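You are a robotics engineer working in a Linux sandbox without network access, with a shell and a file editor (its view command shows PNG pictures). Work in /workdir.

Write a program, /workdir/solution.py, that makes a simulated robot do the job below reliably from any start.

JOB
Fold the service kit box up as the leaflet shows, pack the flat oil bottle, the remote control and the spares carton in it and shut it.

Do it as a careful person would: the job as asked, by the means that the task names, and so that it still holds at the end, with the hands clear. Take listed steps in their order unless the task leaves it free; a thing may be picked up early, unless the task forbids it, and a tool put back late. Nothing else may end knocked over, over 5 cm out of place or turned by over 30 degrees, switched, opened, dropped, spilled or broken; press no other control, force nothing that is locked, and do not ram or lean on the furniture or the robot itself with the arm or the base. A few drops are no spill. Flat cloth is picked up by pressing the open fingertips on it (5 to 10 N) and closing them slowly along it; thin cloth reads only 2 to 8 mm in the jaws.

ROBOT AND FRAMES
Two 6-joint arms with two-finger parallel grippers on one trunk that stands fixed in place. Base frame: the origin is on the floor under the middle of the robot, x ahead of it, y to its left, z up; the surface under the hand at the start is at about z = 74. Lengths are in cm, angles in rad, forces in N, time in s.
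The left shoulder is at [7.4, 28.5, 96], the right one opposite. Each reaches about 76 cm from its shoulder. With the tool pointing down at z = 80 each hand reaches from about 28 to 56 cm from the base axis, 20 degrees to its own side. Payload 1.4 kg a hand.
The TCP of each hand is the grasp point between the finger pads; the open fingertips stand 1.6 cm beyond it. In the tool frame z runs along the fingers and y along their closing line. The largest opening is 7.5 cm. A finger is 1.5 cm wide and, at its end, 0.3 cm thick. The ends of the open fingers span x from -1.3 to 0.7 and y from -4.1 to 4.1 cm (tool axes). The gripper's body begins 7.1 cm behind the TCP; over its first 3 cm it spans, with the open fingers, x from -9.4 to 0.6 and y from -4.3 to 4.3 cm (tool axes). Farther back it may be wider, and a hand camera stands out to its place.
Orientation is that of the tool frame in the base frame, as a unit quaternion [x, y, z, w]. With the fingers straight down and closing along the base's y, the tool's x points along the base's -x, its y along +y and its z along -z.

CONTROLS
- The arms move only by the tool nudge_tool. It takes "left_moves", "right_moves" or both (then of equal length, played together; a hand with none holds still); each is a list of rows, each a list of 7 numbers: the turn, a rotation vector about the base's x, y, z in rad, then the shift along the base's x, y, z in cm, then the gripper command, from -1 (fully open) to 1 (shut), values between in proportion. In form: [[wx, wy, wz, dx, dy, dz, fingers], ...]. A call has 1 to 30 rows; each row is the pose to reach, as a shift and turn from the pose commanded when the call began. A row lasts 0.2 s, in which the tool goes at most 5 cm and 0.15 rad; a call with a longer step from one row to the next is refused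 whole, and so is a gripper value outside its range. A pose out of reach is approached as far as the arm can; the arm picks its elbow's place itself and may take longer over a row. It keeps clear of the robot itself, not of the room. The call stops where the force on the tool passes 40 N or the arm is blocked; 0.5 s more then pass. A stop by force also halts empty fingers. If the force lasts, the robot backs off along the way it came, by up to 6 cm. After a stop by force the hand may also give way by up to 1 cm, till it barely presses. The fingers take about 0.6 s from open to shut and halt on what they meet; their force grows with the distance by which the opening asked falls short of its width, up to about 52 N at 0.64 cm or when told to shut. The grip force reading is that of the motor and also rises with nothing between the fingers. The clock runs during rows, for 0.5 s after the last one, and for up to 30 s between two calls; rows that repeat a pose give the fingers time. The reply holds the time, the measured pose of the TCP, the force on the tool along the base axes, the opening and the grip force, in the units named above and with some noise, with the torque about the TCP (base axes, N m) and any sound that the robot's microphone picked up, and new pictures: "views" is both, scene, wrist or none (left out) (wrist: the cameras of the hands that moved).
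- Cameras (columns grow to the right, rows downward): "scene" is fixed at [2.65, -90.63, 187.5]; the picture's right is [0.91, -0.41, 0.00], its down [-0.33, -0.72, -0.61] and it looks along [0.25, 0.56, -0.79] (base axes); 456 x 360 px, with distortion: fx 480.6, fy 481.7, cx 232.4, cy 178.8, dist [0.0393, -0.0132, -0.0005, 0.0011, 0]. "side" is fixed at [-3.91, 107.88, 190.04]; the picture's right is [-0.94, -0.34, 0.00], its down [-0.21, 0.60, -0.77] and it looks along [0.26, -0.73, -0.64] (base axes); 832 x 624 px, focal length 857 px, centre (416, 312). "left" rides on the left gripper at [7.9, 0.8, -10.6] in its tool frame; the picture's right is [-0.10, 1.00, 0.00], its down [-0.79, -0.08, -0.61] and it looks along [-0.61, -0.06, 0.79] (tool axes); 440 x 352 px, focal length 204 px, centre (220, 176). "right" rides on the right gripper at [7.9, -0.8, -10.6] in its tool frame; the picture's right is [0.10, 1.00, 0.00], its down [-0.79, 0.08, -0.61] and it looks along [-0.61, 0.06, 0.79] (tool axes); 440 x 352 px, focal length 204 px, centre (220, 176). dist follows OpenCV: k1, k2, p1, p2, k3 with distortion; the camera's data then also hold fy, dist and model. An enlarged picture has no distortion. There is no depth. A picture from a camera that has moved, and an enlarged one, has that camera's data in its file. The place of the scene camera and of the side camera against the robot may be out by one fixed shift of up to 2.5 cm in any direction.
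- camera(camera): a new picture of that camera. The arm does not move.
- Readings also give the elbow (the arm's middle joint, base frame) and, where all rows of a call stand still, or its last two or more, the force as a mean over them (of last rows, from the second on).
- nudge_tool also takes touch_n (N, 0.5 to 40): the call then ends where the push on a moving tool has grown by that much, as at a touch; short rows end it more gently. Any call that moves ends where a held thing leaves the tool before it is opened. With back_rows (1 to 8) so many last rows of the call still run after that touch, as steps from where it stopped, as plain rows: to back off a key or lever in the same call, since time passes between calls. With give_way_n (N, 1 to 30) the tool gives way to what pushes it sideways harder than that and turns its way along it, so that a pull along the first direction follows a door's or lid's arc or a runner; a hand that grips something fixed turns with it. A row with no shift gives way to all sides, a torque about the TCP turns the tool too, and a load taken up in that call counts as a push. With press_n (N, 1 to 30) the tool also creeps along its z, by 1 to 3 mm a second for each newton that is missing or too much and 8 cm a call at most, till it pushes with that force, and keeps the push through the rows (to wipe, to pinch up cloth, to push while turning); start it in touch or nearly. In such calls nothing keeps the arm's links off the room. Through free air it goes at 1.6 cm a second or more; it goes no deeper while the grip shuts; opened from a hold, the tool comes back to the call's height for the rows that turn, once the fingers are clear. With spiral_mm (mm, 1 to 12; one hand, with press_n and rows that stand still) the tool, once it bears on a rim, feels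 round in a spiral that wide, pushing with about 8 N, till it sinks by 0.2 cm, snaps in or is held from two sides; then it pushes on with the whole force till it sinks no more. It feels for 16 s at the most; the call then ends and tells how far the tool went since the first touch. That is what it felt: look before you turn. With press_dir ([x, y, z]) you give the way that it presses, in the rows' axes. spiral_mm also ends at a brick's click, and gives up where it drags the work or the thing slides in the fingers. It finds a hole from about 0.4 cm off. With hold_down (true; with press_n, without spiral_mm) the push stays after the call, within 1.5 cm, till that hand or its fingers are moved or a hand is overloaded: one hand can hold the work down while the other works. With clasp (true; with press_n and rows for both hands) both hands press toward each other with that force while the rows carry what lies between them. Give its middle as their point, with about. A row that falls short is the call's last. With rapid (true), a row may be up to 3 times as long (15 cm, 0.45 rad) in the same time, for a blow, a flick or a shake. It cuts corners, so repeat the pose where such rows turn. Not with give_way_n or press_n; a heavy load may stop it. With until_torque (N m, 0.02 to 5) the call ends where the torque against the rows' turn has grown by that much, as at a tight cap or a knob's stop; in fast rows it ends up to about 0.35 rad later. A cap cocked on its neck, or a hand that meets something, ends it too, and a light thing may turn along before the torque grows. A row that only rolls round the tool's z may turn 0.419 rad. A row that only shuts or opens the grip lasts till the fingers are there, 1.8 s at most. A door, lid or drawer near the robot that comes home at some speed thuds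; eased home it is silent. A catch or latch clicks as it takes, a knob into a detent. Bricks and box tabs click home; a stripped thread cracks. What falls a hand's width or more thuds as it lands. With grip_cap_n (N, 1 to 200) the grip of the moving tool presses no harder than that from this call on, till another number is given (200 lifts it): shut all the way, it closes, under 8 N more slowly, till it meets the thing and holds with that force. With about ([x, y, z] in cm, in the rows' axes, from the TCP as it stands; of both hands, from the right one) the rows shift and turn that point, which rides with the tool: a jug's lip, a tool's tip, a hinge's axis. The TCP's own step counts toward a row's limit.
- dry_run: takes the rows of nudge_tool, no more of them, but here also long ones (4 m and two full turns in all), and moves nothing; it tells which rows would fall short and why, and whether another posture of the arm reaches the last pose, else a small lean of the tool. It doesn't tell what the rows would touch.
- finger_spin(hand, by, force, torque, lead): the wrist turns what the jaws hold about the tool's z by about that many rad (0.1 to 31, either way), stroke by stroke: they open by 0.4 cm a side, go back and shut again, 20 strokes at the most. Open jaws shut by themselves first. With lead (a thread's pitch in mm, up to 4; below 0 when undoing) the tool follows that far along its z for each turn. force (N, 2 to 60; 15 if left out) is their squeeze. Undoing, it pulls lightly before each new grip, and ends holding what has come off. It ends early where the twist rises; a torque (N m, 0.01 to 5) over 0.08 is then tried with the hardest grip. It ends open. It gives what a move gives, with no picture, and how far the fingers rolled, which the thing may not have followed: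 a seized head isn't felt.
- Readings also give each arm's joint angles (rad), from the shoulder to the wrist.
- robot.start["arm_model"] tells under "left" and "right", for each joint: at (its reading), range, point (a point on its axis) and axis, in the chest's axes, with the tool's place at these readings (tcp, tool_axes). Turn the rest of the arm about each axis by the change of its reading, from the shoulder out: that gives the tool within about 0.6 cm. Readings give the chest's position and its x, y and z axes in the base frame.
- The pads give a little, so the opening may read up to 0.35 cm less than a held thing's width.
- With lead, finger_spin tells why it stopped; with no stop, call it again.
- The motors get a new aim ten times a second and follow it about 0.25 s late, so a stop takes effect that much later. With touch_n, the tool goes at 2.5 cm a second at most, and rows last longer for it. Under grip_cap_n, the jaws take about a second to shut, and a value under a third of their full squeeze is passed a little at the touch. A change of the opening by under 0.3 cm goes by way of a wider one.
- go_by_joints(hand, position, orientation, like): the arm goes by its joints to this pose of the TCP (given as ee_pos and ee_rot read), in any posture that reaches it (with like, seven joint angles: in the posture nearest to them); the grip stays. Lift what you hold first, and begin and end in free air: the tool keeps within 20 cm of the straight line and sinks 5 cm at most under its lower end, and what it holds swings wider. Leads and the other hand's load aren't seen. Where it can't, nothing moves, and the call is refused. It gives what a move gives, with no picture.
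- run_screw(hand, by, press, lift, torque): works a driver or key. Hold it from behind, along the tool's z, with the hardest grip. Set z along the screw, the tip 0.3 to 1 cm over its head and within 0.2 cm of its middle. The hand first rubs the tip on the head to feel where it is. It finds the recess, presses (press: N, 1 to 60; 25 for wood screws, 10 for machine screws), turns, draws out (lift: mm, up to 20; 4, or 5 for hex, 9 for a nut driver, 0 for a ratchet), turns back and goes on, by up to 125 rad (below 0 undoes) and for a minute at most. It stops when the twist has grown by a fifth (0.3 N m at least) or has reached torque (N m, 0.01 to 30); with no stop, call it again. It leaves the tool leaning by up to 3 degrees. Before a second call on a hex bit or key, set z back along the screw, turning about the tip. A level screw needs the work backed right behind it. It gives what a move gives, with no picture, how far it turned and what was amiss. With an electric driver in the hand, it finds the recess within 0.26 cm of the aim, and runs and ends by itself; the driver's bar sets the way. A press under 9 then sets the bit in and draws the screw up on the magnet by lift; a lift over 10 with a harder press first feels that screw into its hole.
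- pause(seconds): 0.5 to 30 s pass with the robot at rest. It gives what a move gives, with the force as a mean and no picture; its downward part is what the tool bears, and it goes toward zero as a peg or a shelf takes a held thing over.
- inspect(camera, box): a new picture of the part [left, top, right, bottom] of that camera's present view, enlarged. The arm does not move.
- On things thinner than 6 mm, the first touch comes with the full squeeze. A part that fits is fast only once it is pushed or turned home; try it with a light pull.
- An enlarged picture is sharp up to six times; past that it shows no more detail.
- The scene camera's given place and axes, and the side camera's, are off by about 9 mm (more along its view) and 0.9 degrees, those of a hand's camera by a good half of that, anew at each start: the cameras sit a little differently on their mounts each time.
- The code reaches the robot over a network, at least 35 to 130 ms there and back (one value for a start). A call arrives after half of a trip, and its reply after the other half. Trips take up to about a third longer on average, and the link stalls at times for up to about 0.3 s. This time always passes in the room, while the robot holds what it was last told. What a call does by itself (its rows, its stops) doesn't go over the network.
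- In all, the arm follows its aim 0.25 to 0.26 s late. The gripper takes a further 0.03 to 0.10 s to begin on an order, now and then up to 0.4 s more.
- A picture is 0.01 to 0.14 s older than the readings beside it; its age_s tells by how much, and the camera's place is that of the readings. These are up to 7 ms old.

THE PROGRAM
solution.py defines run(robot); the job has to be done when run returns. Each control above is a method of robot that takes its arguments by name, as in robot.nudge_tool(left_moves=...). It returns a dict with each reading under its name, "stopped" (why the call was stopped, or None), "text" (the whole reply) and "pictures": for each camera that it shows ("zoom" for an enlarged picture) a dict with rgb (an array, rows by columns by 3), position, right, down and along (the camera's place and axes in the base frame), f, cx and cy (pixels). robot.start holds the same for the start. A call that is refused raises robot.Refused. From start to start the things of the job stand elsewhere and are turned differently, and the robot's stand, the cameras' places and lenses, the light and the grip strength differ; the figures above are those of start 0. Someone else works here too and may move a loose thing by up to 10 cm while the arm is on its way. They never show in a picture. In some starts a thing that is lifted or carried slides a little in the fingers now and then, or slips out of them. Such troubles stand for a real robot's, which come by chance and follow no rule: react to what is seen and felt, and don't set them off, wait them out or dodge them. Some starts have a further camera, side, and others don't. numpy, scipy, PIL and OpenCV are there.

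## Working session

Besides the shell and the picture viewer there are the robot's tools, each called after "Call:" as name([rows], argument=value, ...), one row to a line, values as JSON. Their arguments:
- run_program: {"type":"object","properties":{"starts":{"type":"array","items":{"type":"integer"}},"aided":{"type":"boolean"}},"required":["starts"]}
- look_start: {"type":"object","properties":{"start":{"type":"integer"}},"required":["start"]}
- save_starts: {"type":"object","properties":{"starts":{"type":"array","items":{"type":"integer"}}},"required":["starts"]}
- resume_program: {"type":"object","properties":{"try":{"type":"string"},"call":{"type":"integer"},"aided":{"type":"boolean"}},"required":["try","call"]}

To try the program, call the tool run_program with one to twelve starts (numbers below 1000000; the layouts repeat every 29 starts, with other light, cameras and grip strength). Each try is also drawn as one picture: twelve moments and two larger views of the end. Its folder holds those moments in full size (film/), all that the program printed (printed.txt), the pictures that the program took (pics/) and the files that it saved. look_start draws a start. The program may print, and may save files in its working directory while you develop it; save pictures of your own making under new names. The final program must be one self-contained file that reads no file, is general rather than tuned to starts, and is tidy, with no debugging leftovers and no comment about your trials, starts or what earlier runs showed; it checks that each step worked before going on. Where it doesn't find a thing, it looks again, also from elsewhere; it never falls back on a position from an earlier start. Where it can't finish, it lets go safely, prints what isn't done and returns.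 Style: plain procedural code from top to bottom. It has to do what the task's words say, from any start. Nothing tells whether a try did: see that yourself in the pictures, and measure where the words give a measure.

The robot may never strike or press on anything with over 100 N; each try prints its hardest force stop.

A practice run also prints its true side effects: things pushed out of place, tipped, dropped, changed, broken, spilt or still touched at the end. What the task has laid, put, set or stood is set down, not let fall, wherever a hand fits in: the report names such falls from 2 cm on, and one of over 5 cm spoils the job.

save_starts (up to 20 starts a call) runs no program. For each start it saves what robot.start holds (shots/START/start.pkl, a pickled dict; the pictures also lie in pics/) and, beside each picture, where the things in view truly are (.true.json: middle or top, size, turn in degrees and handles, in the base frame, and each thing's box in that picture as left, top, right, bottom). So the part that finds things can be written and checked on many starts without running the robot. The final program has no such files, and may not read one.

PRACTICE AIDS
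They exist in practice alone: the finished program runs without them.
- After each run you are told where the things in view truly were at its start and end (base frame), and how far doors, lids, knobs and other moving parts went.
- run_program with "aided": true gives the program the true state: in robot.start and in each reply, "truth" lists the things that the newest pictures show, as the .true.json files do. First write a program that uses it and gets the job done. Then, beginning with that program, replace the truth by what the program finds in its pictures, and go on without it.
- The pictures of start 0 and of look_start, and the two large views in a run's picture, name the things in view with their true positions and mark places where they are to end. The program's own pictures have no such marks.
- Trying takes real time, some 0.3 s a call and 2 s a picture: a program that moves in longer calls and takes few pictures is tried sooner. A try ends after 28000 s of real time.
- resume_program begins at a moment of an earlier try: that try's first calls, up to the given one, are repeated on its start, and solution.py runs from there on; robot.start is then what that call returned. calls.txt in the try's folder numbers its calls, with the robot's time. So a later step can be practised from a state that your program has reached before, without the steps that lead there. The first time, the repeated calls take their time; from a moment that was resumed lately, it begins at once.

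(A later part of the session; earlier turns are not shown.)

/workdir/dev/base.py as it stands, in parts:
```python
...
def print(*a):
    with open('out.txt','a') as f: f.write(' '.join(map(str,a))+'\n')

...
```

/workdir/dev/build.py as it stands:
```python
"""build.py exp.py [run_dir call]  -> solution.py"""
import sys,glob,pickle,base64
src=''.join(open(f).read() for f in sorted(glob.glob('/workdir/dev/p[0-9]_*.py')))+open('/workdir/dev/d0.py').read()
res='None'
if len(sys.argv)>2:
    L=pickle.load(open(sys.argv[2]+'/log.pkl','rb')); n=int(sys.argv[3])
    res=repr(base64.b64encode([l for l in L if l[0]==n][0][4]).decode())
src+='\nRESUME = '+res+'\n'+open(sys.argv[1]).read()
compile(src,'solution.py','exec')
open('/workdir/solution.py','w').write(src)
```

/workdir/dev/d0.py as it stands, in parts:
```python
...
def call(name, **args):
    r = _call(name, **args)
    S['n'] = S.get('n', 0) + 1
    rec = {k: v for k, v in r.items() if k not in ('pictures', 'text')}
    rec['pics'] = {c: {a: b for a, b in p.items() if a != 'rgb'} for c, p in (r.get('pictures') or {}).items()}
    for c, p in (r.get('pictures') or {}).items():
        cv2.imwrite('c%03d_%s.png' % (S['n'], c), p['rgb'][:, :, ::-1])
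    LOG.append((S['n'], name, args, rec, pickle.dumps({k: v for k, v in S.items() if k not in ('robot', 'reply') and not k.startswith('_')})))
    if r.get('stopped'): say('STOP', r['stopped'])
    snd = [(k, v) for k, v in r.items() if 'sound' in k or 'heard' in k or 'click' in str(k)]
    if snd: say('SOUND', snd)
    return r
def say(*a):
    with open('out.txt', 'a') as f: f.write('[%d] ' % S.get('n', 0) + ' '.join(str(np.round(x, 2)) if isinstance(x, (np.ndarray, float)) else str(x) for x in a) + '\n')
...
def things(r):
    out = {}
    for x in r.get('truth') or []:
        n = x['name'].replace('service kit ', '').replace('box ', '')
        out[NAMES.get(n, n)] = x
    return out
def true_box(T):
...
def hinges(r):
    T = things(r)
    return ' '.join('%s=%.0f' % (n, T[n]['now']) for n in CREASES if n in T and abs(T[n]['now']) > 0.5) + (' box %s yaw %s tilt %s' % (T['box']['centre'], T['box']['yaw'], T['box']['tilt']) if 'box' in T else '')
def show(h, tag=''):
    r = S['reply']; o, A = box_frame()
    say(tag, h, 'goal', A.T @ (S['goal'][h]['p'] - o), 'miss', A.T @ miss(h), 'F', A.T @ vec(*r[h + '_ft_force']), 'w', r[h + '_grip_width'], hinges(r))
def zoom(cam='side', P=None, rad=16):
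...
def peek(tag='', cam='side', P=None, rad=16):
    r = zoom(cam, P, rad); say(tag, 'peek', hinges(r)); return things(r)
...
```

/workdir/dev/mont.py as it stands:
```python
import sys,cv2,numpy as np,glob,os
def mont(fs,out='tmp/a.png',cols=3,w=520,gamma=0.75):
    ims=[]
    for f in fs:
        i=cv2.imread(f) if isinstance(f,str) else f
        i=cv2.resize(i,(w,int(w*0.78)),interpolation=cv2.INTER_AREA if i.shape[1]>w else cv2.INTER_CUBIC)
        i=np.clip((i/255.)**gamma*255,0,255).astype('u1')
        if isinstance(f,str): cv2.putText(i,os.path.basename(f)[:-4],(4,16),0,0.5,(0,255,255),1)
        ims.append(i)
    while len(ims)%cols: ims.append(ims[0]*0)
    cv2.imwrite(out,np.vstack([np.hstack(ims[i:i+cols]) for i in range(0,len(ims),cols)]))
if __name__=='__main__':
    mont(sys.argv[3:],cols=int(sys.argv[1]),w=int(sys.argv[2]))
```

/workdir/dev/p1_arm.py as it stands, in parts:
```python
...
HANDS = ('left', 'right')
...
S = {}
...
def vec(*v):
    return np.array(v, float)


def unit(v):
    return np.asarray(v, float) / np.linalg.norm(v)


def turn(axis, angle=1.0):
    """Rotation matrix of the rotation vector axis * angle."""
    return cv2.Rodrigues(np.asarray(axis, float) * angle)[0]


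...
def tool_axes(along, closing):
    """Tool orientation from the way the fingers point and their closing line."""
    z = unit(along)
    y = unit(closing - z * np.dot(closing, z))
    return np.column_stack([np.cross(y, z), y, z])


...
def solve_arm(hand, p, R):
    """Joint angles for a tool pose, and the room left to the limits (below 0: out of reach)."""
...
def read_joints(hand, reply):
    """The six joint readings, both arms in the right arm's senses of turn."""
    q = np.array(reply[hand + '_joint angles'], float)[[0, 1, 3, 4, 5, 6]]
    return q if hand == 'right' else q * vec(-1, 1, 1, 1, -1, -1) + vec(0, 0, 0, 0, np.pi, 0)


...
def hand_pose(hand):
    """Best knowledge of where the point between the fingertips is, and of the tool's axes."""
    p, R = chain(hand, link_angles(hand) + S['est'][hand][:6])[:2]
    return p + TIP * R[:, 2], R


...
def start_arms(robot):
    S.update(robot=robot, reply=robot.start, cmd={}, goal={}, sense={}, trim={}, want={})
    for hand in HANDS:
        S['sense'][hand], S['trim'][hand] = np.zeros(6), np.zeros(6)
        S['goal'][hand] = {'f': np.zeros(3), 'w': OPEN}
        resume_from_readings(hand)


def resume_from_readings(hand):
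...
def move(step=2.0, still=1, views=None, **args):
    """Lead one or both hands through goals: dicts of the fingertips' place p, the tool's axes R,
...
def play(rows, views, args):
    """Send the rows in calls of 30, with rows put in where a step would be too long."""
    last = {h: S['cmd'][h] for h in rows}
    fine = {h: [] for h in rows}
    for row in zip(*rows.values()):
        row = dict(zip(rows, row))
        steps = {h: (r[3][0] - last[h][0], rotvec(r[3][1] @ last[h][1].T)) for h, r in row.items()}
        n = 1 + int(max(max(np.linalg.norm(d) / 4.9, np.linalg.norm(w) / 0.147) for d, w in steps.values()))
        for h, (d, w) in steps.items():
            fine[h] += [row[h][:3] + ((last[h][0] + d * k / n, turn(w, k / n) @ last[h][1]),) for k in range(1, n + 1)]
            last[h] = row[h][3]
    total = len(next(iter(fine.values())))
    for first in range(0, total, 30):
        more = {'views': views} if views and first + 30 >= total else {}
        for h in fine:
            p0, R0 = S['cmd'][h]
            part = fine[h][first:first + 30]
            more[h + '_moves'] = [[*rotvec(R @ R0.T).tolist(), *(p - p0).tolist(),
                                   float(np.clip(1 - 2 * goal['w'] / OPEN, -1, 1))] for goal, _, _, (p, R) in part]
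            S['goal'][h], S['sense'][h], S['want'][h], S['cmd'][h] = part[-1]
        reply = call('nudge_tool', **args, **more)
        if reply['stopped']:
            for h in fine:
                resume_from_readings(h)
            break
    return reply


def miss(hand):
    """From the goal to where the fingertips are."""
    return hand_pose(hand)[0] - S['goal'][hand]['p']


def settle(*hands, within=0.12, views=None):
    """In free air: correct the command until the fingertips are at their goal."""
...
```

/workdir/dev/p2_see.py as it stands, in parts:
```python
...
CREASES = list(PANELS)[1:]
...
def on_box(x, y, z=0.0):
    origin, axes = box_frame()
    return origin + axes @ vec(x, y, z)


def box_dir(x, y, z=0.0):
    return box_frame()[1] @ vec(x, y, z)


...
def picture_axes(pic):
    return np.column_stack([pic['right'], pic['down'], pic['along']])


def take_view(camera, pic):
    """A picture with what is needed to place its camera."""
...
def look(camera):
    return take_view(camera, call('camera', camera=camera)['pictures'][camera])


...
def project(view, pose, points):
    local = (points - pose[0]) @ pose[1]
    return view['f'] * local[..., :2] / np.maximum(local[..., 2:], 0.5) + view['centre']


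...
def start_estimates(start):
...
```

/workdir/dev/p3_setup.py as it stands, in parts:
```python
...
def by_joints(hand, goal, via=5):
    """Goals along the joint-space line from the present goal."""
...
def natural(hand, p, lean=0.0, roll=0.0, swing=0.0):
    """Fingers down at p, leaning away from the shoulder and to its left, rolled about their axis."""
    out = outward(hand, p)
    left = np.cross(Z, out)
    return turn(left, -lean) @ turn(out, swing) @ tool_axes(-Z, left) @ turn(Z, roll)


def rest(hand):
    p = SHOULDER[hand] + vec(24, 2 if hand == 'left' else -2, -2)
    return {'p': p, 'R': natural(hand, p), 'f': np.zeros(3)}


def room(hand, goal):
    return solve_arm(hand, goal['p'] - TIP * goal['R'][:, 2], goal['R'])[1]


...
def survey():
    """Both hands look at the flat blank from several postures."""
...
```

```bash
cd /workdir; cat $(ls -d runs/* | tail -1)/out.txt
```

```text
[12] [166, 105, 119, 140, 108, 148, 98, 102, 124, 136] [0.76 0.75 0.02] [73.96]
[12] left [ 2.19 -0.11 -0.2   0.68  0.7  -1.16] [-0.34  0.06  0.72] [0.03 0.36 0.05]
[12] right [ 0.73 -0.93 -0.07 -2.76 -0.19 -0.78] [0.09 0.16 0.03] [-0.18 -0.03  0.  ]
[15]  left goal [1. 5. 3.] miss [-0.1  -0.12 -0.01] F [ 2.29 -0.33  1.  ] w 6.5  box [41.3, -7.9, 74.1] yaw -10.0 tilt 0
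[16]  left goal [1. 5. 3.] miss [-0.04  0.01 -0.04] F [-1.2   1.12  0.7 ] w 6.5  box [41.3, -7.9, 74.1] yaw -10.0 tilt 0
[17]  left goal [1.  5.  1.5] miss [-0.11  0.05  0.05] F [-0.39 -1.28  0.7 ] w 6.5  box [41.3, -7.9, 74.1] yaw -10.0 tilt 0
[17] [ 0.   -0.    0.   -0.01  0.   -0.  ] [0.18, -0.56, 0.74]
[18]  left goal [1. 5. 1.] miss [-0.12  0.05  0.07] F [ 0.05 -0.3   1.1 ] w 6.5  box [41.3, -7.9, 74.1] yaw -10.0 tilt 0
[18] [ 0.    0.    0.   -0.01  0.   -0.  ] [-0.04, -0.31, 0.7]
[19]  left goal [1.  5.  0.6] miss [-0.11  0.04  0.2 ] F [-0.16  0.38  1.9 ] w 6.5  box [41.3, -7.9, 74.1] yaw -10.0 tilt 0
[19] [ 0.    0.01 -0.   -0.01  0.   -0.  ] [-0.44, -0.2, 1.48]
[20]  left goal [1.  5.  0.3] miss [-0.15  0.06  0.4 ] F [-0.38 -0.16  3.3 ] w 6.48  box [41.3, -7.9, 74.1] yaw -10.0 tilt 0
[20] [ 0.    0.01 -0.   -0.01  0.   -0.  ] [-0.9, 0.21, 2.64]
[21]  left goal [1. 5. 0.] miss [-0.12  0.05  0.7 ] F [-0.82  0.67  4.1 ] w 6.48  box [41.3, -7.9, 74.1] yaw -10.0 tilt 0
[21] [ 0.    0.01  0.   -0.02  0.   -0.  ] [-0.83, 0.32, 3.72]
[22]  left goal [ 1.   5.  -0.5] miss [-0.14  0.06  1.16] F [-1.13 -0.49  5.8 ] w 6.48  box [41.3, -7.9, 74.1] yaw -10.0 tilt 0
[22] [ 0.    0.02  0.   -0.03  0.   -0.  ] [-1.18, 0.23, 6.08]
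[23]  left goal [ 1.  5. -1.] miss [-0.1   0.04  1.66] F [-1.69  1.03  7.5 ] w 6.48  box [41.3, -7.9, 74.1] yaw -10.0 tilt 0
[23] [ 0.    0.03  0.01 -0.04  0.   -0.  ] [-1.85, 0.93, 7.65]
[24]  left goal [ 1.  5. -2.] miss [-0.16  0.07  2.52] F [-3.31  1.57 11.7 ] w 6.48  box [41.3, -7.9, 74.1] yaw -10.0 tilt 0
[24] [ 0.    0.05  0.01 -0.06  0.    0.  ] [-3.54, 2.62, 10.8]
[25]  left goal [ 1.  5. -3.] miss [-0.11  0.04  3.48] F [-5.13  2.79 14.1 ] w 6.46  box [41.3, -7.9, 74.1] yaw -10.0 tilt 0
[25] [ 0.    0.07  0.01 -0.08  0.    0.  ] [-4.46, 3.12, 14.18]
[25] pic
[27]  peek  box [41.3, -7.9, 74.1] yaw -10.0 tilt 0
[28]  left goal [ 1.  5. -2.] miss [-0.12  0.04  2.41] F [-2.65  1.28  8.  ] w 6.48  box [41.3, -7.9, 74.1] yaw -10.0 tilt 0
[29]  left goal [ 1.  5. -1.] miss [-0.11  0.15  1.45] F [-2.8   0.95  3.4 ] w 6.48  box [41.3, -7.9, 74.1] yaw -10.0 tilt 0
[30]  left goal [1.  5.  0.3] miss [-0.14  0.05  0.22] F [-1.25  0.8   6.2 ] w 6.48  box [41.3, -7.9, 74.1] yaw -10.0 tilt 0
[35]  right goal [-16.5  -3.    1. ] miss [-0.01 -0.33  6.03] F [0.57 0.81 1.6 ] w 0.0  box [41.3, -7.9, 74.1] yaw -10.0 tilt 0
[36]  right goal [-16.2  -3.    0. ] miss [ 0.   -0.21  6.12] F [0.92 1.78 2.1 ] w 0.0  box [41.3, -7.9, 74.1] yaw -10.0 tilt 0
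[37]  peek  box [41.3, -7.9, 74.1] yaw -10.0 tilt 0
[38]  right goal [-15.  -3.   0.] miss [-0.27 -0.63  5.71] F [-0.41  0.64  1.1 ] w 0.0  box [41.3, -7.9, 74.1] yaw -10.0 tilt 0
[39]  peek  box [41.3, -7.9, 74.1] yaw -10.0 tilt 0
[40]  right goal [-14.3  -3.    0. ] miss [-0.29 -0.66  5.63] F [-0.48 -1.4   0.2 ] w 0.0  box [41.3, -7.9, 74.1] yaw -10.0 tilt 0
[41]  peek  box [41.3, -7.9, 74.1] yaw -10.0 tilt 0
[42]  right goal [-13.8  -3.    0.3] miss [-0.16 -0.24  5.94] F [-0.84 -1.05 -0.5 ] w 0.0  box [41.3, -7.9, 74.1] yaw -10.0 tilt 0
[43]  peek  box [41.3, -7.9, 74.1] yaw -10.0 tilt 0
[44]  right goal [-13.3  -3.    0.8] miss [-0.09 -0.07  5.85] F [ 0.56  0.9  -0.3 ] w 0.0  box [41.3, -7.9, 74.1] yaw -10.0 tilt 0
[45]  peek  box [41.3, -7.9, 74.1] yaw -10.0 tilt 0
[46]  right goal [-12.5  -3.    1.3] miss [-0.11 -0.12  5.76] F [-0.4   0.54 -0.3 ] w 0.0  box [41.3, -7.9, 74.1] yaw -10.0 tilt 0
[47]  peek  box [41.3, -7.9, 74.1] yaw -10.0 tilt 0
[48]  right goal [-11.5  -3.    2. ] miss [-0.16  0.03  5.76] F [-0.56 -0.3  -1.5 ] w 0.0  box [41.3, -7.9, 74.1] yaw -10.0 tilt 0
[49]  peek  box [41.3, -7.9, 74.1] yaw -10.0 tilt 0
[50]  right goal [-10.4  -3.    2.8] miss [-0.13 -0.01  5.76] F [-0.71 -0.02 -0.6 ] w 0.0  box [41.3, -7.9, 74.1] yaw -10.0 tilt 0
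[51]  peek  box [41.3, -7.9, 74.1] yaw -10.0 tilt 0
[52]  right goal [-13.  -3.   3.] miss [-0.25 -0.14  5.83] F [ 1.73  0.59 -0.9 ] w 0.0  box [41.3, -7.9, 74.1] yaw -10.0 tilt 0
[53]  peek  box [41.3, -7.9, 74.1] yaw -10.0 tilt 0
[54]  right goal [-16.  -3.   3.] miss [-0.1  -0.26  5.87] F [-0.13  0.18 -0.2 ] w 0.0  box [41.3, -7.9, 74.1] yaw -10.0 tilt 0
[55]  peek  box [41.3, -7.9, 74.1] yaw -10.0 tilt 0
```

```bash
cd /workdir; cat > dev/lg.py <<'EOF'
import sys,glob,pickle
exec(''.join(open(f).read() for f in sorted(glob.glob('/workdir/dev/p[0-9]_*.py')))+open('/workdir/dev/d0.py').read())
np.set_printoptions(suppress=True,linewidth=200,precision=2)
def load(run_): return pickle.load(open(run_+'/log.pkl','rb'))
STD=('stopped','truth','pics','time_s','chest position','chest axes')
if __name__=='__main__':
  for n,name,kw,r,st in load(sys.argv[1]):
    if int(sys.argv[2])<=n<=int(sys.argv[3]):
        s=pickle.loads(st)
        print(n,name,r.get('time_s'),{k:v for k,v in r.items() if k not in STD and not (k.split('_')[0] in HANDS and k.split('_',1)[1] in('ee_pos','ee_rot','ft_force','ft_torque','grip_width','finger_force','joint angles','elbow','mean force'))})
        for h in HANDS:
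            if h+'_moves' in kw: print('   ',h,len(kw[h+'_moves']),'cmd',s['cmd'][h][0],'read',r[h+'_ee_pos'],'q',read_joints(h,r),'dq',1000*(solve_arm(h,*s['cmd'][h])[0]-read_joints(h,r)),'F',r[h+'_ft_force'],r[h+'_ft_torque'])
EOF
python3 dev/lg.py runs/007_start7 22 35; python3 dev/mont.py 2 500 runs/007_start7/c037_zoom.png runs/007_start7/c036_right.png
```

```text
22 nudge_tool 58.0 {"left joints allow a turn about the tool's z of": [0.873, -3.142]}
    left 3 cmd [43.17 -3.12 74.38] read [43.29, -3.41, 76.38] q [-0.71  1.    1.19  0.76  1.85  1.06] dq [  4.44  36.71  12.51 -37.1    6.18   4.93] F [-1.2, -0.3, 5.8] [0.05, -0.11, 0.02]
23 nudge_tool 59.2 {"left joints allow a turn about the tool's z of": [0.873, -3.142]}
    left 3 cmd [43.17 -3.11 73.88] read [43.29, -3.41, 76.34] q [-0.71  1.    1.19  0.76  1.85  1.06] dq [  4.44  46.18  15.48 -47.5    6.18   4.93] F [-1.5, 1.3, 7.5] [0.03, -0.18, 0.03]
24 nudge_tool 60.4 {"left joints allow a turn about the tool's z of": [0.873, -3.142]}
    left 3 cmd [43.15 -3.1  72.88] read [43.28, -3.43, 76.27] q [-0.71  1.    1.19  0.76  1.85  1.06] dq [  4.44  63.84  18.03 -69.62   6.18   6.93] F [-3.0, 2.1, 11.7] [0.03, -0.24, 0.04]
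25 nudge_tool 61.7 {"left joints allow a turn about the tool's z of": [0.873, -3.142]}
    left 3 cmd [43.14 -3.09 71.88] read [43.29, -3.44, 76.21] q [-0.71  1.    1.19  0.75  1.85  1.06] dq [  4.44  83.43  20.76 -89.84   6.18   6.93] F [-4.6, 3.6, 14.1] [0.02, -0.37, 0.06]
26 camera None {'taken': ''}
27 inspect None {'2.69 times; it has an f, cx and cy of its own': ''}
28 nudge_tool 63.2 {"left joints allow a turn about the tool's z of": [0.873, -3.142]}
    left 3 cmd [43.64 -3.51 74.55] read [43.31, -3.45, 76.36] q [-0.71  1.    1.19  0.76  1.85  1.06] dq [  4.44  35.44   9.86 -53.22   6.18   9.93] F [-2.4, 1.7, 8.0] [-0.02, -0.26, 0.04]
29 nudge_tool 64.3 {"left joints allow a turn about the tool's z of": [0.873, -3.142]}
    left 3 cmd [43.94 -3.77 75.88] read [43.35, -3.47, 76.46] q [-0.71  1.    1.2   0.75  1.85  1.06] dq [  2.44  19.78 -10.92 -26.1    6.18   7.93] F [-2.6, 1.4, 3.4] [0.01, -0.13, 0.07]
30 nudge_tool 65.7 {"left joints allow a turn about the tool's z of": [0.873, -3.142]}
    left 4 cmd [42.06 -1.91 73.99] read [43.22, -3.39, 76.34] q [-0.71  1.    1.2   0.75  1.85  1.06] dq [ 4.44 45.99  5.55 28.88 -5.25  5.91] F [-1.1, 1.0, 6.2] [-0.03, -0.22, 0.03]
31 nudge_tool 69.6 {"right joints allow a turn about the tool's z of": [1.047, 0.0]}
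    right 16 cmd [24.15 -8.83 82.6 ] read [24.05, -8.61, 82.73] q [ 1.25  0.28  2.31  0.41  2.19 -0.17] dq [-0.34 12.58 -2.98 -0.1   8.51 -5.77] F [-1.1, -0.6, 1.2] [0.0, 0.05, 0.0]
32 nudge_tool 70.4 {'right hand out of reach, approached as far as the arm can': "row 1 (row 1: the arm would meet the robot's body; short by 0.9 cm and 0.0 rad)", "right joints allow a turn about the tool's z of": [0.698, 0.0]}
    right 5 cmd [24.05 -9.13 75.62] read [24.09, -8.63, 82.06] q [ 1.25  0.3   2.32  0.37  2.2  -0.18] dq [  -2.34  229.77   45.12 -260.32    3.51   -4.77] F [0.4, -0.5, 1.4] [0.0, 0.0, 0.0]
33 nudge_tool 71.2 {'right hand out of reach, approached as far as the arm can': "row 1 (row 1: the arm would meet the robot's body; short by 1.4 cm and 0.035 rad)", "right joints allow a turn about the tool's z of": [0.698, 0.0]}
    right 2 cmd [ 23.75 -10.3   74.47] read [24.1, -8.65, 82.05] q [ 1.25  0.3   2.32  0.37  2.2  -0.18] dq [ -14.74  259.77   70.4  -290.32  -12.89   -3.9 ] F [0.2, -1.2, 2.7] [0.04, 0.24, -0.01]
34 nudge_tool 72.2 {"right joints allow a turn about the tool's z of": [0.698, 0.0]}
    right 2 cmd [ 23.76 -10.6   74.38] read [24.21, -8.71, 82.03] q [ 1.24  0.3   2.32  0.37  2.2  -0.18] dq [ -17.25  259.77   75.12 -289.32  -17.72    0.96] F [0.9, 0.1, 1.9] [0.0, 0.23, -0.11]
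35 nudge_tool 73.2 {"right joints allow a turn about the tool's z of": [0.698, 0.0]}
    right 2 cmd [ 23.73 -10.64  74.29] read [24.26, -8.82, 81.98] q [ 1.24  0.3   2.32  0.37  2.2  -0.17] dq [ -17.27  258.77   74.12 -289.32  -22.55    5.36] F [0.7, 0.7, 1.6] [-0.04, 0.21, -0.04]
```

View /workdir/tmp/a.png

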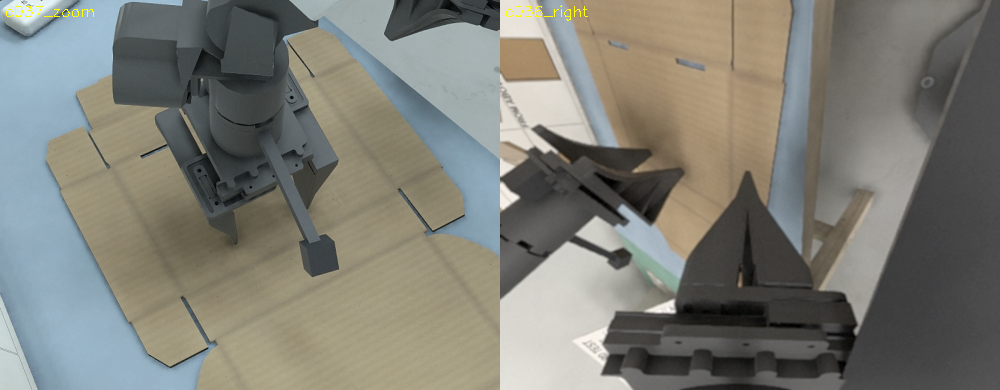

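```bash
cd /workdir; cat > dev/top.py <<'EOF'
import sys; sys.path.insert(0,'/workdir/dev')
from lg import *
from mont import mont
def top(p,z,ext,Sc):
    v=take_view('scene',p)
    xs=np.arange(ext[1],ext[0],-1/Sc); ys=np.arange(ext[3],ext[2],-1/Sc)
    Yg,Xg=np.meshgrid(ys,xs); uv=project(v,(v['at'],v['axes']),np.stack([Xg,Yg,Xg*0+z],-1)).astype('f4')
    o=cv2.remap(np.ascontiguousarray(v['rgb'][:,:,::-1]),uv[...,0],uv[...,1],cv2.INTER_LINEAR)
    for x in range(-20,121,10):
        for y in range(-70,71,10): cv2.circle(o,(int((ext[3]-y)*Sc),int((ext[1]-x)*Sc)),2 if (x%50==0 and y==0) else 1,(0,0,255),-1)
    return o
if __name__=='__main__':
    ims=[]
    for s in (1,7,15,16,17,18,19,21,22,23,24,27):
        st=pickle.load(open(f'shots/{s}/start.pkl','rb')); o=top(st['pictures']['side'],74,(10,105,-60,60),3.3); cv2.putText(o,str(s),(4,16),0,.6,(0,255,255),2); ims.append(o)
    cv2.imwrite('tmp/a.png',np.vstack([np.hstack(ims[i:i+4]) for i in (0,4,8)]))
    st=pickle.load(open('shots/0/start.pkl','rb'))
    def ray(c,u,v):
        p=st['pictures'][c]; return p['position'],unit(picture_axes(p)@vec((u-p['cx'])/p['f'],(v-p['cy'])/p['f'],1))
    for z in (88,89.3,91):
        for u,v in ((438,571),(570,238),(619,617),(655,256)):
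            o,d=ray('side',u,v); print(z,o+d*(z-o[2])/d[2],end=' ')
        print()
    o,d=ray('side',438,571); P=o+d*(89.3-o[2])/d[2]
    o,d=ray('side',438,599); print('under',o+d*np.linalg.norm((P-o)[:2])/np.linalg.norm(d[:2]))
    # leaflet, start 0
    B=[]
    for u,v in ((251,351),(337,238)):
        o,d=ray('side',u,v); B.append(o+d*(74-o[2])/d[2]); print('foot',B[-1])
    e=unit(B[1]-B[0]); o,d=ray('side',161,228); print('top',o+d*((B[0]-o)@e)/(d@e))
EOF
python3 dev/top.py
```

```text
88 [16.15 42.88 88.  ] 88 [ 15.66 -42.29  88.  ] 88 [-8.32 41.46 88.  ] 88 [ -1.92 -41.76  88.  ] 
89.3 [15.9 43.7 89.3] 89.3 [ 15.41 -40.37  89.3 ] 89.3 [-8.26 42.31 89.3 ] 89.3 [ -1.95 -39.86  89.3 ] 
91 [15.56 44.79 91.  ] 91 [ 15.08 -37.87  91.  ] 91 [-8.19 43.42 91.  ] 91 [ -1.98 -37.36  91.  ] 
under [15.79 43.67 82.53]
foot [70.63 -1.71 74.  ]
foot [ 70.46 -44.24  74.  ]
top [ 85.92  -1.78 100.24]
```

View /workdir/tmp/a.png

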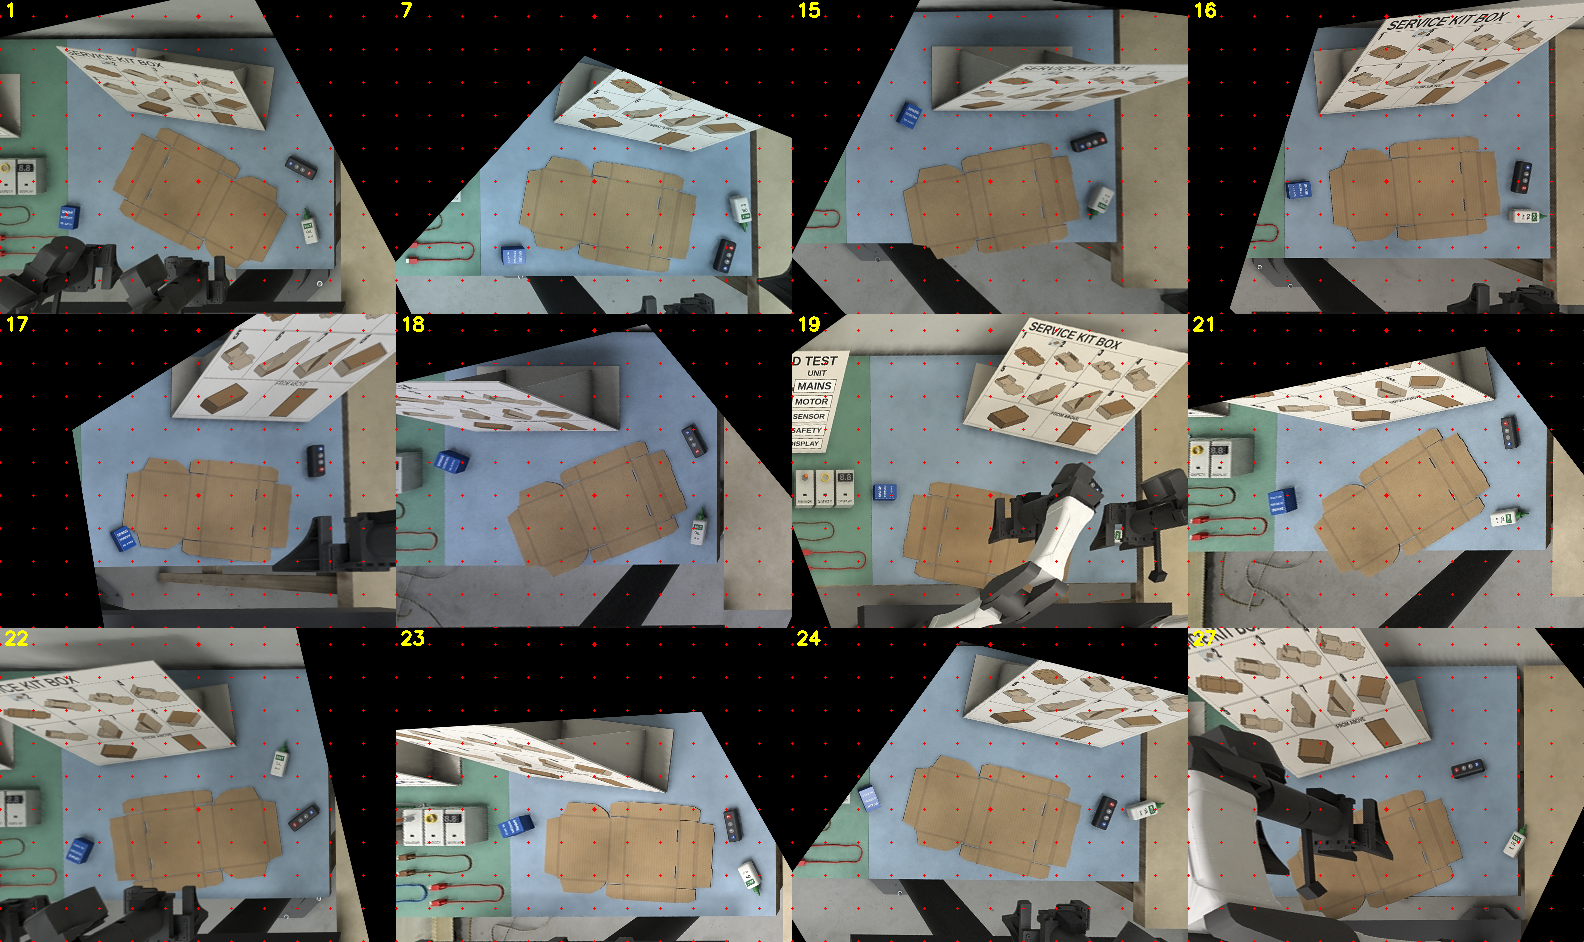

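```bash
cd /workdir; python3 - <<'EOF'
s=open('dev/p1_arm.py').read()
s=s.replace("""        if reply['stopped']:
            for h in fine:
                resume_from_readings(h)
            break
""","""        short = [h for h in fine if reply['stopped'] or h + ' hand out of reach' in reply['text']]
        for h in short:
            resume_from_readings(h)
        if short:
            break
""")
open('dev/p1_arm.py','w').write(s)
s=open('dev/d0.py').read()
s=s.replace("    snd = [(k, v) for k, v in r.items() if 'sound' in k or 'heard' in k or 'click' in str(k)]\n    if snd: say('SOUND', snd)",
"    snd = [l for l in r['text'].split('\\n') if name == 'nudge_tool' and not l.startswith(('left_', 'right_', 'chest', 'time_s')) and 'joints allow' not in l]\n    if snd: say('NOTE', snd)")
s=s.replace("""    return ' '.join('%s=%.0f' % (n, T[n]['now']) for n in CREASES if n in T and abs(T[n]['now']) > 0.5) + (' box %s yaw %s tilt %s' % (T['box']['centre'], T['box']['yaw'], T['box']['tilt']) if 'box' in T else '')""",
"""    b = ' box %s %s t%s' % (T['box']['centre'], T['box']['yaw'], T['box']['tilt']) if 'box' in T else ''
    if b == S.get('_b'): b = ''
    elif b: S['_b'] = b
    return ' '.join('%s=%.0f' % (n, T[n]['now']) for n in CREASES if n in T and abs(T[n]['now']) > 0.5) + b""")
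s=s.replace("""    say(tag, h, 'goal', A.T @ (S['goal'][h]['p'] - o), 'miss', A.T @ miss(h), 'F', A.T @ vec(*r[h + '_ft_force']), 'w', r[h + '_grip_width'], hinges(r))""",
"""    f = lambda v, k=1: ','.join('%.*f' % (k, x) for x in v)
    say(tag, h[0].upper(), 'goal', f(A.T @ (S['goal'][h]['p'] - o)), 'miss', f(A.T @ miss(h), 2), 'F', f(A.T @ vec(*r.get(h + '_mean force', r[h + '_ft_force']))), 'w', r[h + '_grip_width'], hinges(r))""")
open('dev/d0.py','w').write(s)
EOF
cat > dev/e3.py <<'EOF'
def main(robot):
    start_estimates(robot.start); start_arms(robot)
    S['est']['box']=true_box(things(robot.start))
    ag=survey(); e=S['est']
    say(ag, e['box']-true_box(things(robot.start)), e['table'])
    move(step=4,right=by_joints('right',rest('right')))
    p=on_box(-3,6.5,3); R=natural('left',p,.5,0,0); R=tool_axes(R[:,2], box_dir(1,0))
    move(step=4,left=by_joints('left',dict(p=p+6*Z,R=R,w=6.5))); move(left=dict(p=p)); settle('left'); 
    move(left=[dict(p=on_box(-3,6.5,.5)),dict(f=-12*Z)],still=2); show('left')
    R=tool_axes(box_dir(.75,0.1,-1), box_dir(-1,0))
    if room('right',dict(p=on_box(-16,-3,0),R=R))<0: R=R@turn(Z,np.pi)
    move(step=4,right=by_joints('right',dict(p=on_box(-16.5,-3,8),R=R,w=0))); move(right=dict(p=on_box(-16.5,-3,1))); settle('right'); show('right')
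    move(right=dict(p=on_box(-16.2,-3,0),f=-1*Z),views='wrist'); show('right'); peek()
    for x,z in ((-15,0),(-14,0),(-13.3,.3),(-12.8,.8),(-12.3,1.3),(-11.5,2),(-10.4,2.8)):
        move(step=.5,right=dict(p=on_box(x,-3,z),f=0*Z),views='scene'); show('right')
    peek()
    for x,z in ((-13,3),(-16,3),(-9,2.8),(-16,3),(-7.5,2.4),(-16,3)):
        move(step=1,right=dict(p=on_box(x,-3,z)),views='scene'); show('right')
    peek()
EOF
python3 dev/build.py dev/e3.py
```

```text
(no output)
```

Call:
run_program(starts=[16], aided=true)

```text
start 16: the program ran to its end; ended at 89 s after 39 calls; force stops 2, the hardest at 47 N; side effects: none; picture: runs/008_start16/film.png
truly, at the start (base frame, cm): service kit box middle [49.7, -14.3, 74.1], turned 5.0 degrees; flat oil bottle middle [41.7, -41.0, 75.0], turned 180.0 degrees; service kit box inside top [49.7, -14.1, 74.3], turned 5.0 degrees; remote control middle [53.2, -39.0, 74.8], turned 79.0 degrees; spares carton middle [49.3, 28.2, 75.0], turned -173.0 degrees; service kit box left lid wing middle [36.2, 5.5, 74.1], turned to 0.0 degrees (shut 90.0, open 0.0); service kit box left back ear middle [36.2, -5.0, 74.1], turned to 0.0 degrees (shut 90.0, open 0.0); service kit box left side middle [37.2, -15.5, 74.1], turned to 0.0 degrees (shut 90.0, open 0.0); service kit box lid middle [47.7, 6.3, 74.1], turned to 0.0 degrees (shut 90.0, open 0.0); service kit box back wall middle [48.7, -3.7, 74.1], turned to -0.0 degrees (shut 90.0, open 0.0); service kit box lid flap middle [46.8, 15.8, 74.1], turned to 0.0 degrees (shut 90.0, open 0.0); service kit box left front ear middle [38.2, -26.2, 74.1], turned to -0.0 degrees (shut 90.0, open 0.0); service kit box right lid wing middle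 [59.2, 7.7, 74.1], turned to 0.0 degrees (shut 90.0, open 0.0); service kit box right back ear middle [61.2, -2.6, 74.1], turned to 0.0 degrees (shut 90.0, open 0.0); service kit box front wall middle [50.7, -24.8, 74.1], turned to -0.0 degrees (shut 90.0, open 0.0); service kit box wall top middle [50.9, -27.5, 74.1], turned to -0.0 degrees (shut 90.0, open 0.0)
truly, at the end (base frame, cm): service kit box middle [49.9, -14.4, 74.1], turned 6.0 degrees; flat oil bottle middle [41.7, -41.0, 75.0], turned 180.0 degrees; service kit box inside top [49.9, -14.2, 74.3], turned 6.0 degrees; remote control middle [53.2, -39.0, 74.8], turned 79.0 degrees; spares carton middle [49.3, 28.2, 75.0], turned -173.0 degrees; service kit box back wall middle [48.9, -3.9, 74.1], turned to 0.0 degrees (shut 90.0, open 0.0); service kit box left side middle [37.4, -15.6, 74.2], turned to 0.1 degrees (shut 90.0, open 0.0); service kit box left front ear middle [38.4, -26.3, 74.2], turned to -0.0 degrees (shut 90.0, open 0.0); service kit box left back ear middle [36.4, -5.1, 74.2], turned to 0.1 degrees (shut 90.0, open 0.0); service kit box lid middle [47.9, 6.1, 74.1], turned to -0.0 degrees (shut 90.0, open 0.0); service kit box right back ear middle [61.4, -2.7, 74.2], turned to 0.0 degrees (shut 90.0, open 0.0); service kit box left lid wing middle [36.4, 5.3, 74.2], turned to 0.0 degrees (shut 90.0, open 0.0); service kit box right side middle [62.4, -13.2, 74.2], turned to 0.0 degrees (shut 90.0, open 0.0); service kit box front wall middle [50.9, -24.9, 74.2], turned to 0.0 degrees (shut 90.0, open 0.0); service kit box right lid wing middle [59.4, 7.6, 74.1], turned to -0.0 degrees (shut 90.0, open 0.0); service kit box wall top middle [51.2, -27.6, 74.2], turned to -0.0 degrees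 (shut 90.0, open 0.0)
truly, parts that move: service kit box left lid wing turns from 90 (shut) to 0 (open) degrees: 0 at the start, 0 to 0 on the way, 0 at the end; service kit box left back ear turns from 90 (shut) to 0 (open) degrees: 0 at the start, 0 to 0.1 on the way, 0.1 at the end; service kit box left side turns from 90 (shut) to 0 (open) degrees: 0 at the start, 0 to 0.1 on the way, 0.1 at the end; service kit box lid turns from 90 (shut) to 0 (open) degrees: 0 at the start, -0.1 to 0 on the way, -0 at the end; service kit box back wall turns from 90 (shut) to 0 (open) degrees: -0 at the start, -0 to 0.1 on the way, 0 at the end; service kit box lid flap turns from 90 (shut) to 0 (open) degrees: 0 at the start, 0 to 0 on the way, 0 at the end; service kit box left front ear turns from 90 (shut) to 0 (open) degrees: -0 at the start, -0 to -0 on the way, -0 at the end; service kit box right lid wing turns from 90 (shut) to 0 (open) degrees: 0 at the start, 0 to 0 on the way, -0 at the end
```

```bash
cd /workdir; R=$(ls -d runs/* | tail -1); cat $R/out.txt; python3 dev/mont.py 2 500 $R/c*zoom.png $(ls $R/c*right.png | tail -1)
```

```text
[12] [165, 110, 138, 142, 129, 161, 98, 121, 91, 148] [ 0.37 -0.17  0.  ] [74.11]
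[19]  L goal -3.0,6.5,0.5 miss 0.10,-0.46,1.37 F -0.1,1.2,16.0 w 6.46  box [49.7, -14.3, 74.1] 6.0 t0
[22]  R goal -16.5,-3.0,1.0 miss -0.02,0.09,-0.05 F -0.7,0.1,0.3 w 0.0 
[23]  R goal -16.2,-3.0,0.0 miss -0.37,-0.04,0.18 F -10.2,1.4,16.5 w 0.0 
[24]  peek 
[25]  R goal -15.0,-3.0,0.0 miss -1.43,-0.05,0.19 F -20.6,4.5,24.3 w 0.0 
[26] STOP stopped in row 2 (right hand): the force on the tool passed its limit at 45 N (the readings are from after the stop); the commanded pose is now the measured one
[26] NOTE ['stops so far: 1, the hardest at 45 N', 'stopped in row 2 (right hand): the force on the tool passed its limit at 45 N (the readings are from after the stop); the commanded pose is now the measured one']
[26]  R goal -16.1,-3.0,0.6 miss 0.00,0.00,0.00 F -0.6,0.6,0.4 w 0.0  box [49.8, -14.4, 74.1] 6.0 t0
[27] STOP stopped in row 6 (right hand): the force on the tool passed its limit at 47 N (the readings are from after the stop); the commanded pose is now the measured one
[27] NOTE ['stops so far: 2, the hardest at 47 N', 'stopped in row 6 (right hand): the force on the tool passed its limit at 47 N (the readings are from after the stop); the commanded pose is now the measured one']
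[27]  R goal -16.2,-3.1,0.3 miss 0.00,0.00,0.00 F -2.6,1.4,4.8 w 0.0  box [49.9, -14.4, 74.1] 6.0 t0
[28] NOTE ['stops so far: 2, the hardest at 47 N']
[28]  R goal -12.8,-3.0,0.8 miss -3.11,-0.12,-0.54 F -23.8,6.8,28.9 w 0.05 
[29] NOTE ['stops so far: 2, the hardest at 47 N']
[29]  R goal -12.3,-3.0,1.3 miss 0.02,0.05,0.50 F -0.1,1.0,-0.2 w 0.0 
[30] NOTE ['stops so far: 2, the hardest at 47 N']
[30]  R goal -11.5,-3.0,2.0 miss 0.04,0.07,0.23 F -0.1,-0.4,-0.7 w 0.0 
[31] NOTE ['stops so far: 2, the hardest at 47 N']
[31]  R goal -10.4,-3.0,2.8 miss 0.07,0.08,0.28 F -0.7,-0.7,-0.4 w 0.0 
[32]  peek 
[33] NOTE ['stops so far: 2, the hardest at 47 N']
[33]  R goal -13.0,-3.0,3.0 miss -0.11,-0.11,0.19 F 0.5,-0.1,-1.1 w 0.0 
[34] NOTE ['stops so far: 2, the hardest at 47 N']
[34]  R goal -16.0,-3.0,3.0 miss -0.16,-0.16,0.17 F 0.4,0.5,-0.7 w 0.0 
[35] NOTE ['stops so far: 2, the hardest at 47 N']
[35]  R goal -9.0,-3.0,2.8 miss -0.11,-0.05,0.18 F -1.7,0.1,-0.3 w 0.0 
[36] NOTE ['stops so far: 2, the hardest at 47 N']
[36]  R goal -16.0,-3.0,3.0 miss -0.21,-0.13,0.13 F 1.4,-0.2,-1.3 w 0.0 
[37] NOTE ['stops so far: 2, the hardest at 47 N']
[37]  R goal -7.5,-3.0,2.4 miss -0.63,0.17,-0.27 F -3.9,1.0,0.8 w 0.01 
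[38] NOTE ['stops so far: 2, the hardest at 47 N']
[38]  R goal -16.0,-3.0,3.0 miss 0.06,-0.02,0.30 F 0.7,0.2,-1.2 w 0.0 
[39]  peek 
```

View /workdir/tmp/a.png

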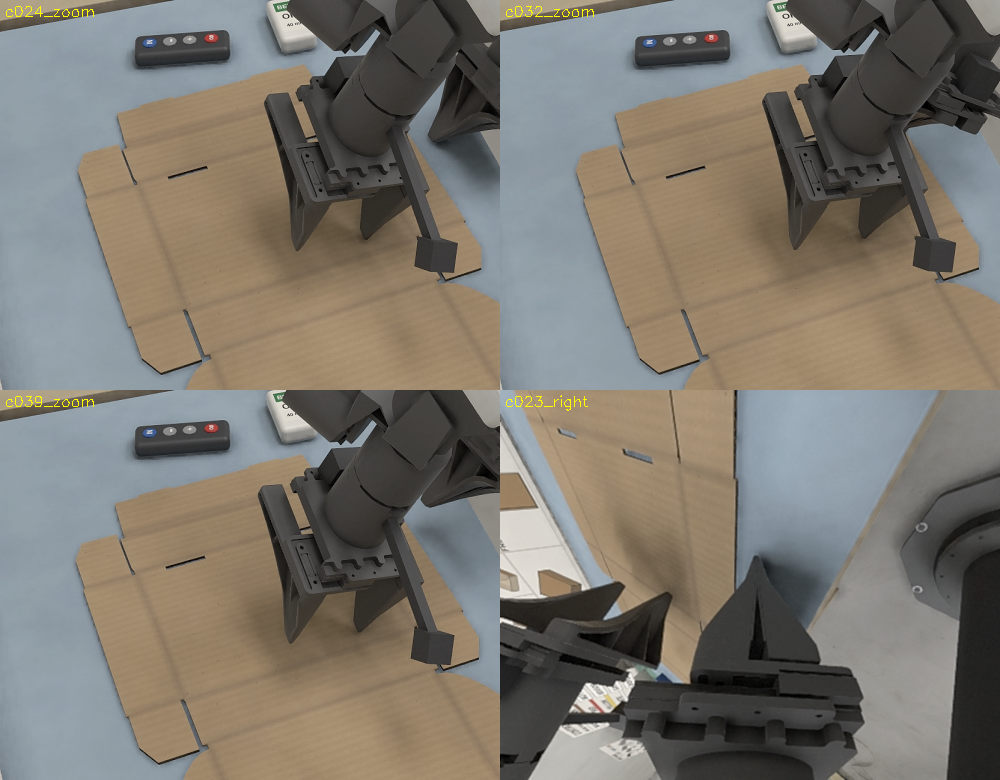

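```bash
cd /workdir; python3 - <<'EOF'
s=open('dev/d0.py').read()
s=s.replace("and 'joints allow' not in l]","and 'joints allow' not in l and 'stops so far' not in l and not r.get('stopped')]")
s=s.replace("say('STOP', r['stopped'])","say('STOP', r['stopped'][:110])")
open('dev/d0.py','w').write(s)
EOF
cat > dev/e3.py <<'EOF'
def best(h,p,z,y):
    return max((tool_axes(z,s*y) for s in (1,-1)), key=lambda R: room(h,dict(p=p,R=R)))
def main(robot):
    for hand in HANDS:
        S['goal'][hand]['p'], S['goal'][hand]['R'] = hand_pose(hand)
    S['est']=EST
    for hand in HANDS:
        S['goal'][hand]['p'], S['goal'][hand]['R'] = hand_pose(hand)
    move(step=4,right=by_joints('right',rest('right')))
    p=on_box(-1,6.5,3); R=best('left',p,box_dir(0,-.55,-1), box_dir(1,0))
    move(step=4,left=by_joints('left',dict(p=p+6*Z,R=R,w=6.5))); move(left=dict(p=p)); settle('left'); 
    move(left=[dict(p=on_box(-1,6.5,.5)),dict(f=-10*Z)],still=2); show('left')
    R=best('right',on_box(-16,-3,0),box_dir(.4,0,-1), box_dir(-1,0))
    move(step=4,right=by_joints('right',dict(p=on_box(-15.6,-3,8),R=R,w=0))); move(right=dict(p=on_box(-15.6,-3,1))); settle('right'); show('right')
    move(step=.4,right=dict(p=on_box(-15.6,-3,0.05),f=-1*Z),views='wrist'); show('right')
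    move(step=.4,right=dict(f=box_dir(3,0,-1)),views='wrist'); show('right')
    for x,z,f in ((-15.2,.1,4),(-15.2,.4,4),(-15.1,.9,4),(-14.7,1.6,3),(-13.5,2.4,2),(-12,2.8,1),(-10.4,2.8,1)):
        move(step=.4,right=dict(p=on_box(x,-3,z),f=box_dir(f,0,0)),views='wrist'); show('right')
    peek(cam='scene')
    for x,z in ((-13,3),(-16,3),(-9,2.8),(-16,3),(-7.5,2.4),(-16,3)):
        move(step=1,right=dict(p=on_box(x,-3,z),f=0*Z),views='wrist'); show('right')
    peek(cam='scene')
EOF
python3 - <<'EOF'
import sys; sys.path.insert(0,'/workdir/dev')
from lg import *
L=load('runs/008_start16'); e=pickle.loads(L[12][4])['est']
s=open('dev/e3.py').read(); open('dev/e3.py','w').write('EST = {k: np.array(v) for k, v in %r.items()}\n'%{k:v.tolist() for k,v in e.items()}+s)
EOF
python3 dev/build.py dev/e3.py runs/008_start16 12
```

```text
(no output)
```

Call:
resume_program(try="008_start16", call=12, aided=true)

```text
start 16: the program ran to its end; ended at 91 s after 29 calls; force stops 0; side effects: kit box is still touched; picture: runs/009_start16/film.png
truly, at the start (base frame, cm): service kit box middle [49.7, -14.3, 74.1], turned 5.0 degrees; flat oil bottle middle [41.7, -41.0, 75.0], turned 180.0 degrees; service kit box inside top [49.7, -14.1, 74.3], turned 5.0 degrees; remote control middle [53.2, -39.0, 74.8], turned 79.0 degrees; spares carton middle [49.3, 28.2, 75.0], turned -173.0 degrees; service kit box left lid wing middle [36.2, 5.5, 74.1], turned to 0.0 degrees (shut 90.0, open 0.0); service kit box left back ear middle [36.2, -5.0, 74.1], turned to 0.0 degrees (shut 90.0, open 0.0); service kit box left side middle [37.2, -15.5, 74.1], turned to 0.0 degrees (shut 90.0, open 0.0); service kit box lid middle [47.7, 6.3, 74.1],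 turned to 0.0 degrees (shut 90.0, open 0.0); service kit box back wall middle [48.7, -3.7, 74.1], turned to -0.0 degrees (shut 90.0, open 0.0); service kit box lid flap middle [46.8, 15.8, 74.1], turned to 0.0 degrees (shut 90.0, open 0.0); service kit box left front ear middle [38.2, -26.2, 74.1], turned to -0.0 degrees (shut 90.0, open 0.0); service kit box right lid wing middle [59.2, 7.7, 74.1], turned to 0.0 degrees (shut 90.0, open 0.0); service kit box right back ear middle [61.2, -2.6, 74.1], turned to 0.0 degrees (shut 90.0, open 0.0); service kit box front wall middle [50.7, -24.8, 74.1], turned to -0.0 degrees (shut 90.0, open 0.0); service kit box wall top middle [50.9, -27.5, 74.1], turned to -0.0 degrees (shut 90.0, open 0.0)
truly, at the end (base frame, cm): service kit box middle [49.7, -14.3, 74.1], turned 5.0 degrees; flat oil bottle middle [41.7, -41.0, 75.0], turned 180.0 degrees; service kit box inside top [49.7, -14.1, 74.3], turned 5.0 degrees; remote control middle [53.2, -39.0, 74.8], turned 79.0 degrees; spares carton middle [49.3, 28.2, 75.0], turned -173.0 degrees; service kit box back wall middle [48.7, -3.7, 74.1], turned to 0.1 degrees (shut 90.0, open 0.0); service kit box left side middle [37.2, -15.5, 74.2], turned to 0.1 degrees (shut 90.0, open 0.0); service kit box left front ear middle [38.2, -26.2, 74.2], turned to -0.0 degrees (shut 90.0, open 0.0); service kit box left back ear middle [36.2, -5.0, 74.2], turned to 0.1 degrees (shut 90.0, open 0.0); service kit box lid middle [47.7, 6.3, 74.2], turned to -0.0 degrees (shut 90.0, open 0.0); service kit box right back ear middle [61.2, -2.6, 74.2], turned to 0.1 degrees (shut 90.0, open 0.0); service kit box right side middle [62.2, -13.1, 74.2], turned to 0.1 degrees (shut 90.0,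 open 0.0); service kit box left lid wing middle [36.2, 5.5, 74.2], turned to -0.0 degrees (shut 90.0, open 0.0); service kit box front wall middle [50.7, -24.8, 74.2], turned to -0.0 degrees (shut 90.0, open 0.0); service kit box right lid wing middle [59.2, 7.7, 74.2], turned to -0.0 degrees (shut 90.0, open 0.0); service kit box wall top middle [50.9, -27.5, 74.2], turned to -0.0 degrees (shut 90.0, open 0.0)
truly, parts that move: service kit box left lid wing turns from 90 (shut) to 0 (open) degrees: 0 at the start, 0 to 0 on the way, -0 at the end; service kit box left back ear turns from 90 (shut) to 0 (open) degrees: 0 at the start, 0 to 0.1 on the way, 0.1 at the end; service kit box left side turns from 90 (shut) to 0 (open) degrees: 0 at the start, 0 to 0.1 on the way, 0.1 at the end; service kit box lid turns from 90 (shut) to 0 (open) degrees: 0 at the start, 0 to 0 on the way, -0 at the end; service kit box back wall turns from 90 (shut) to 0 (open) degrees: -0 at the start, -0 to 0.1 on the way, 0.1 at the end; service kit box lid flap turns from 90 (shut) to 0 (open) degrees: 0 at the start, 0 to 0 on the way, 0 at the end; service kit box left front ear turns from 90 (shut) to 0 (open) degrees: -0 at the start, -0 to -0 on the way, -0 at the end; service kit box right lid wing turns from 90 (shut) to 0 (open) degrees: 0 at the start, 0 to 0 on the way, -0 at the end
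```

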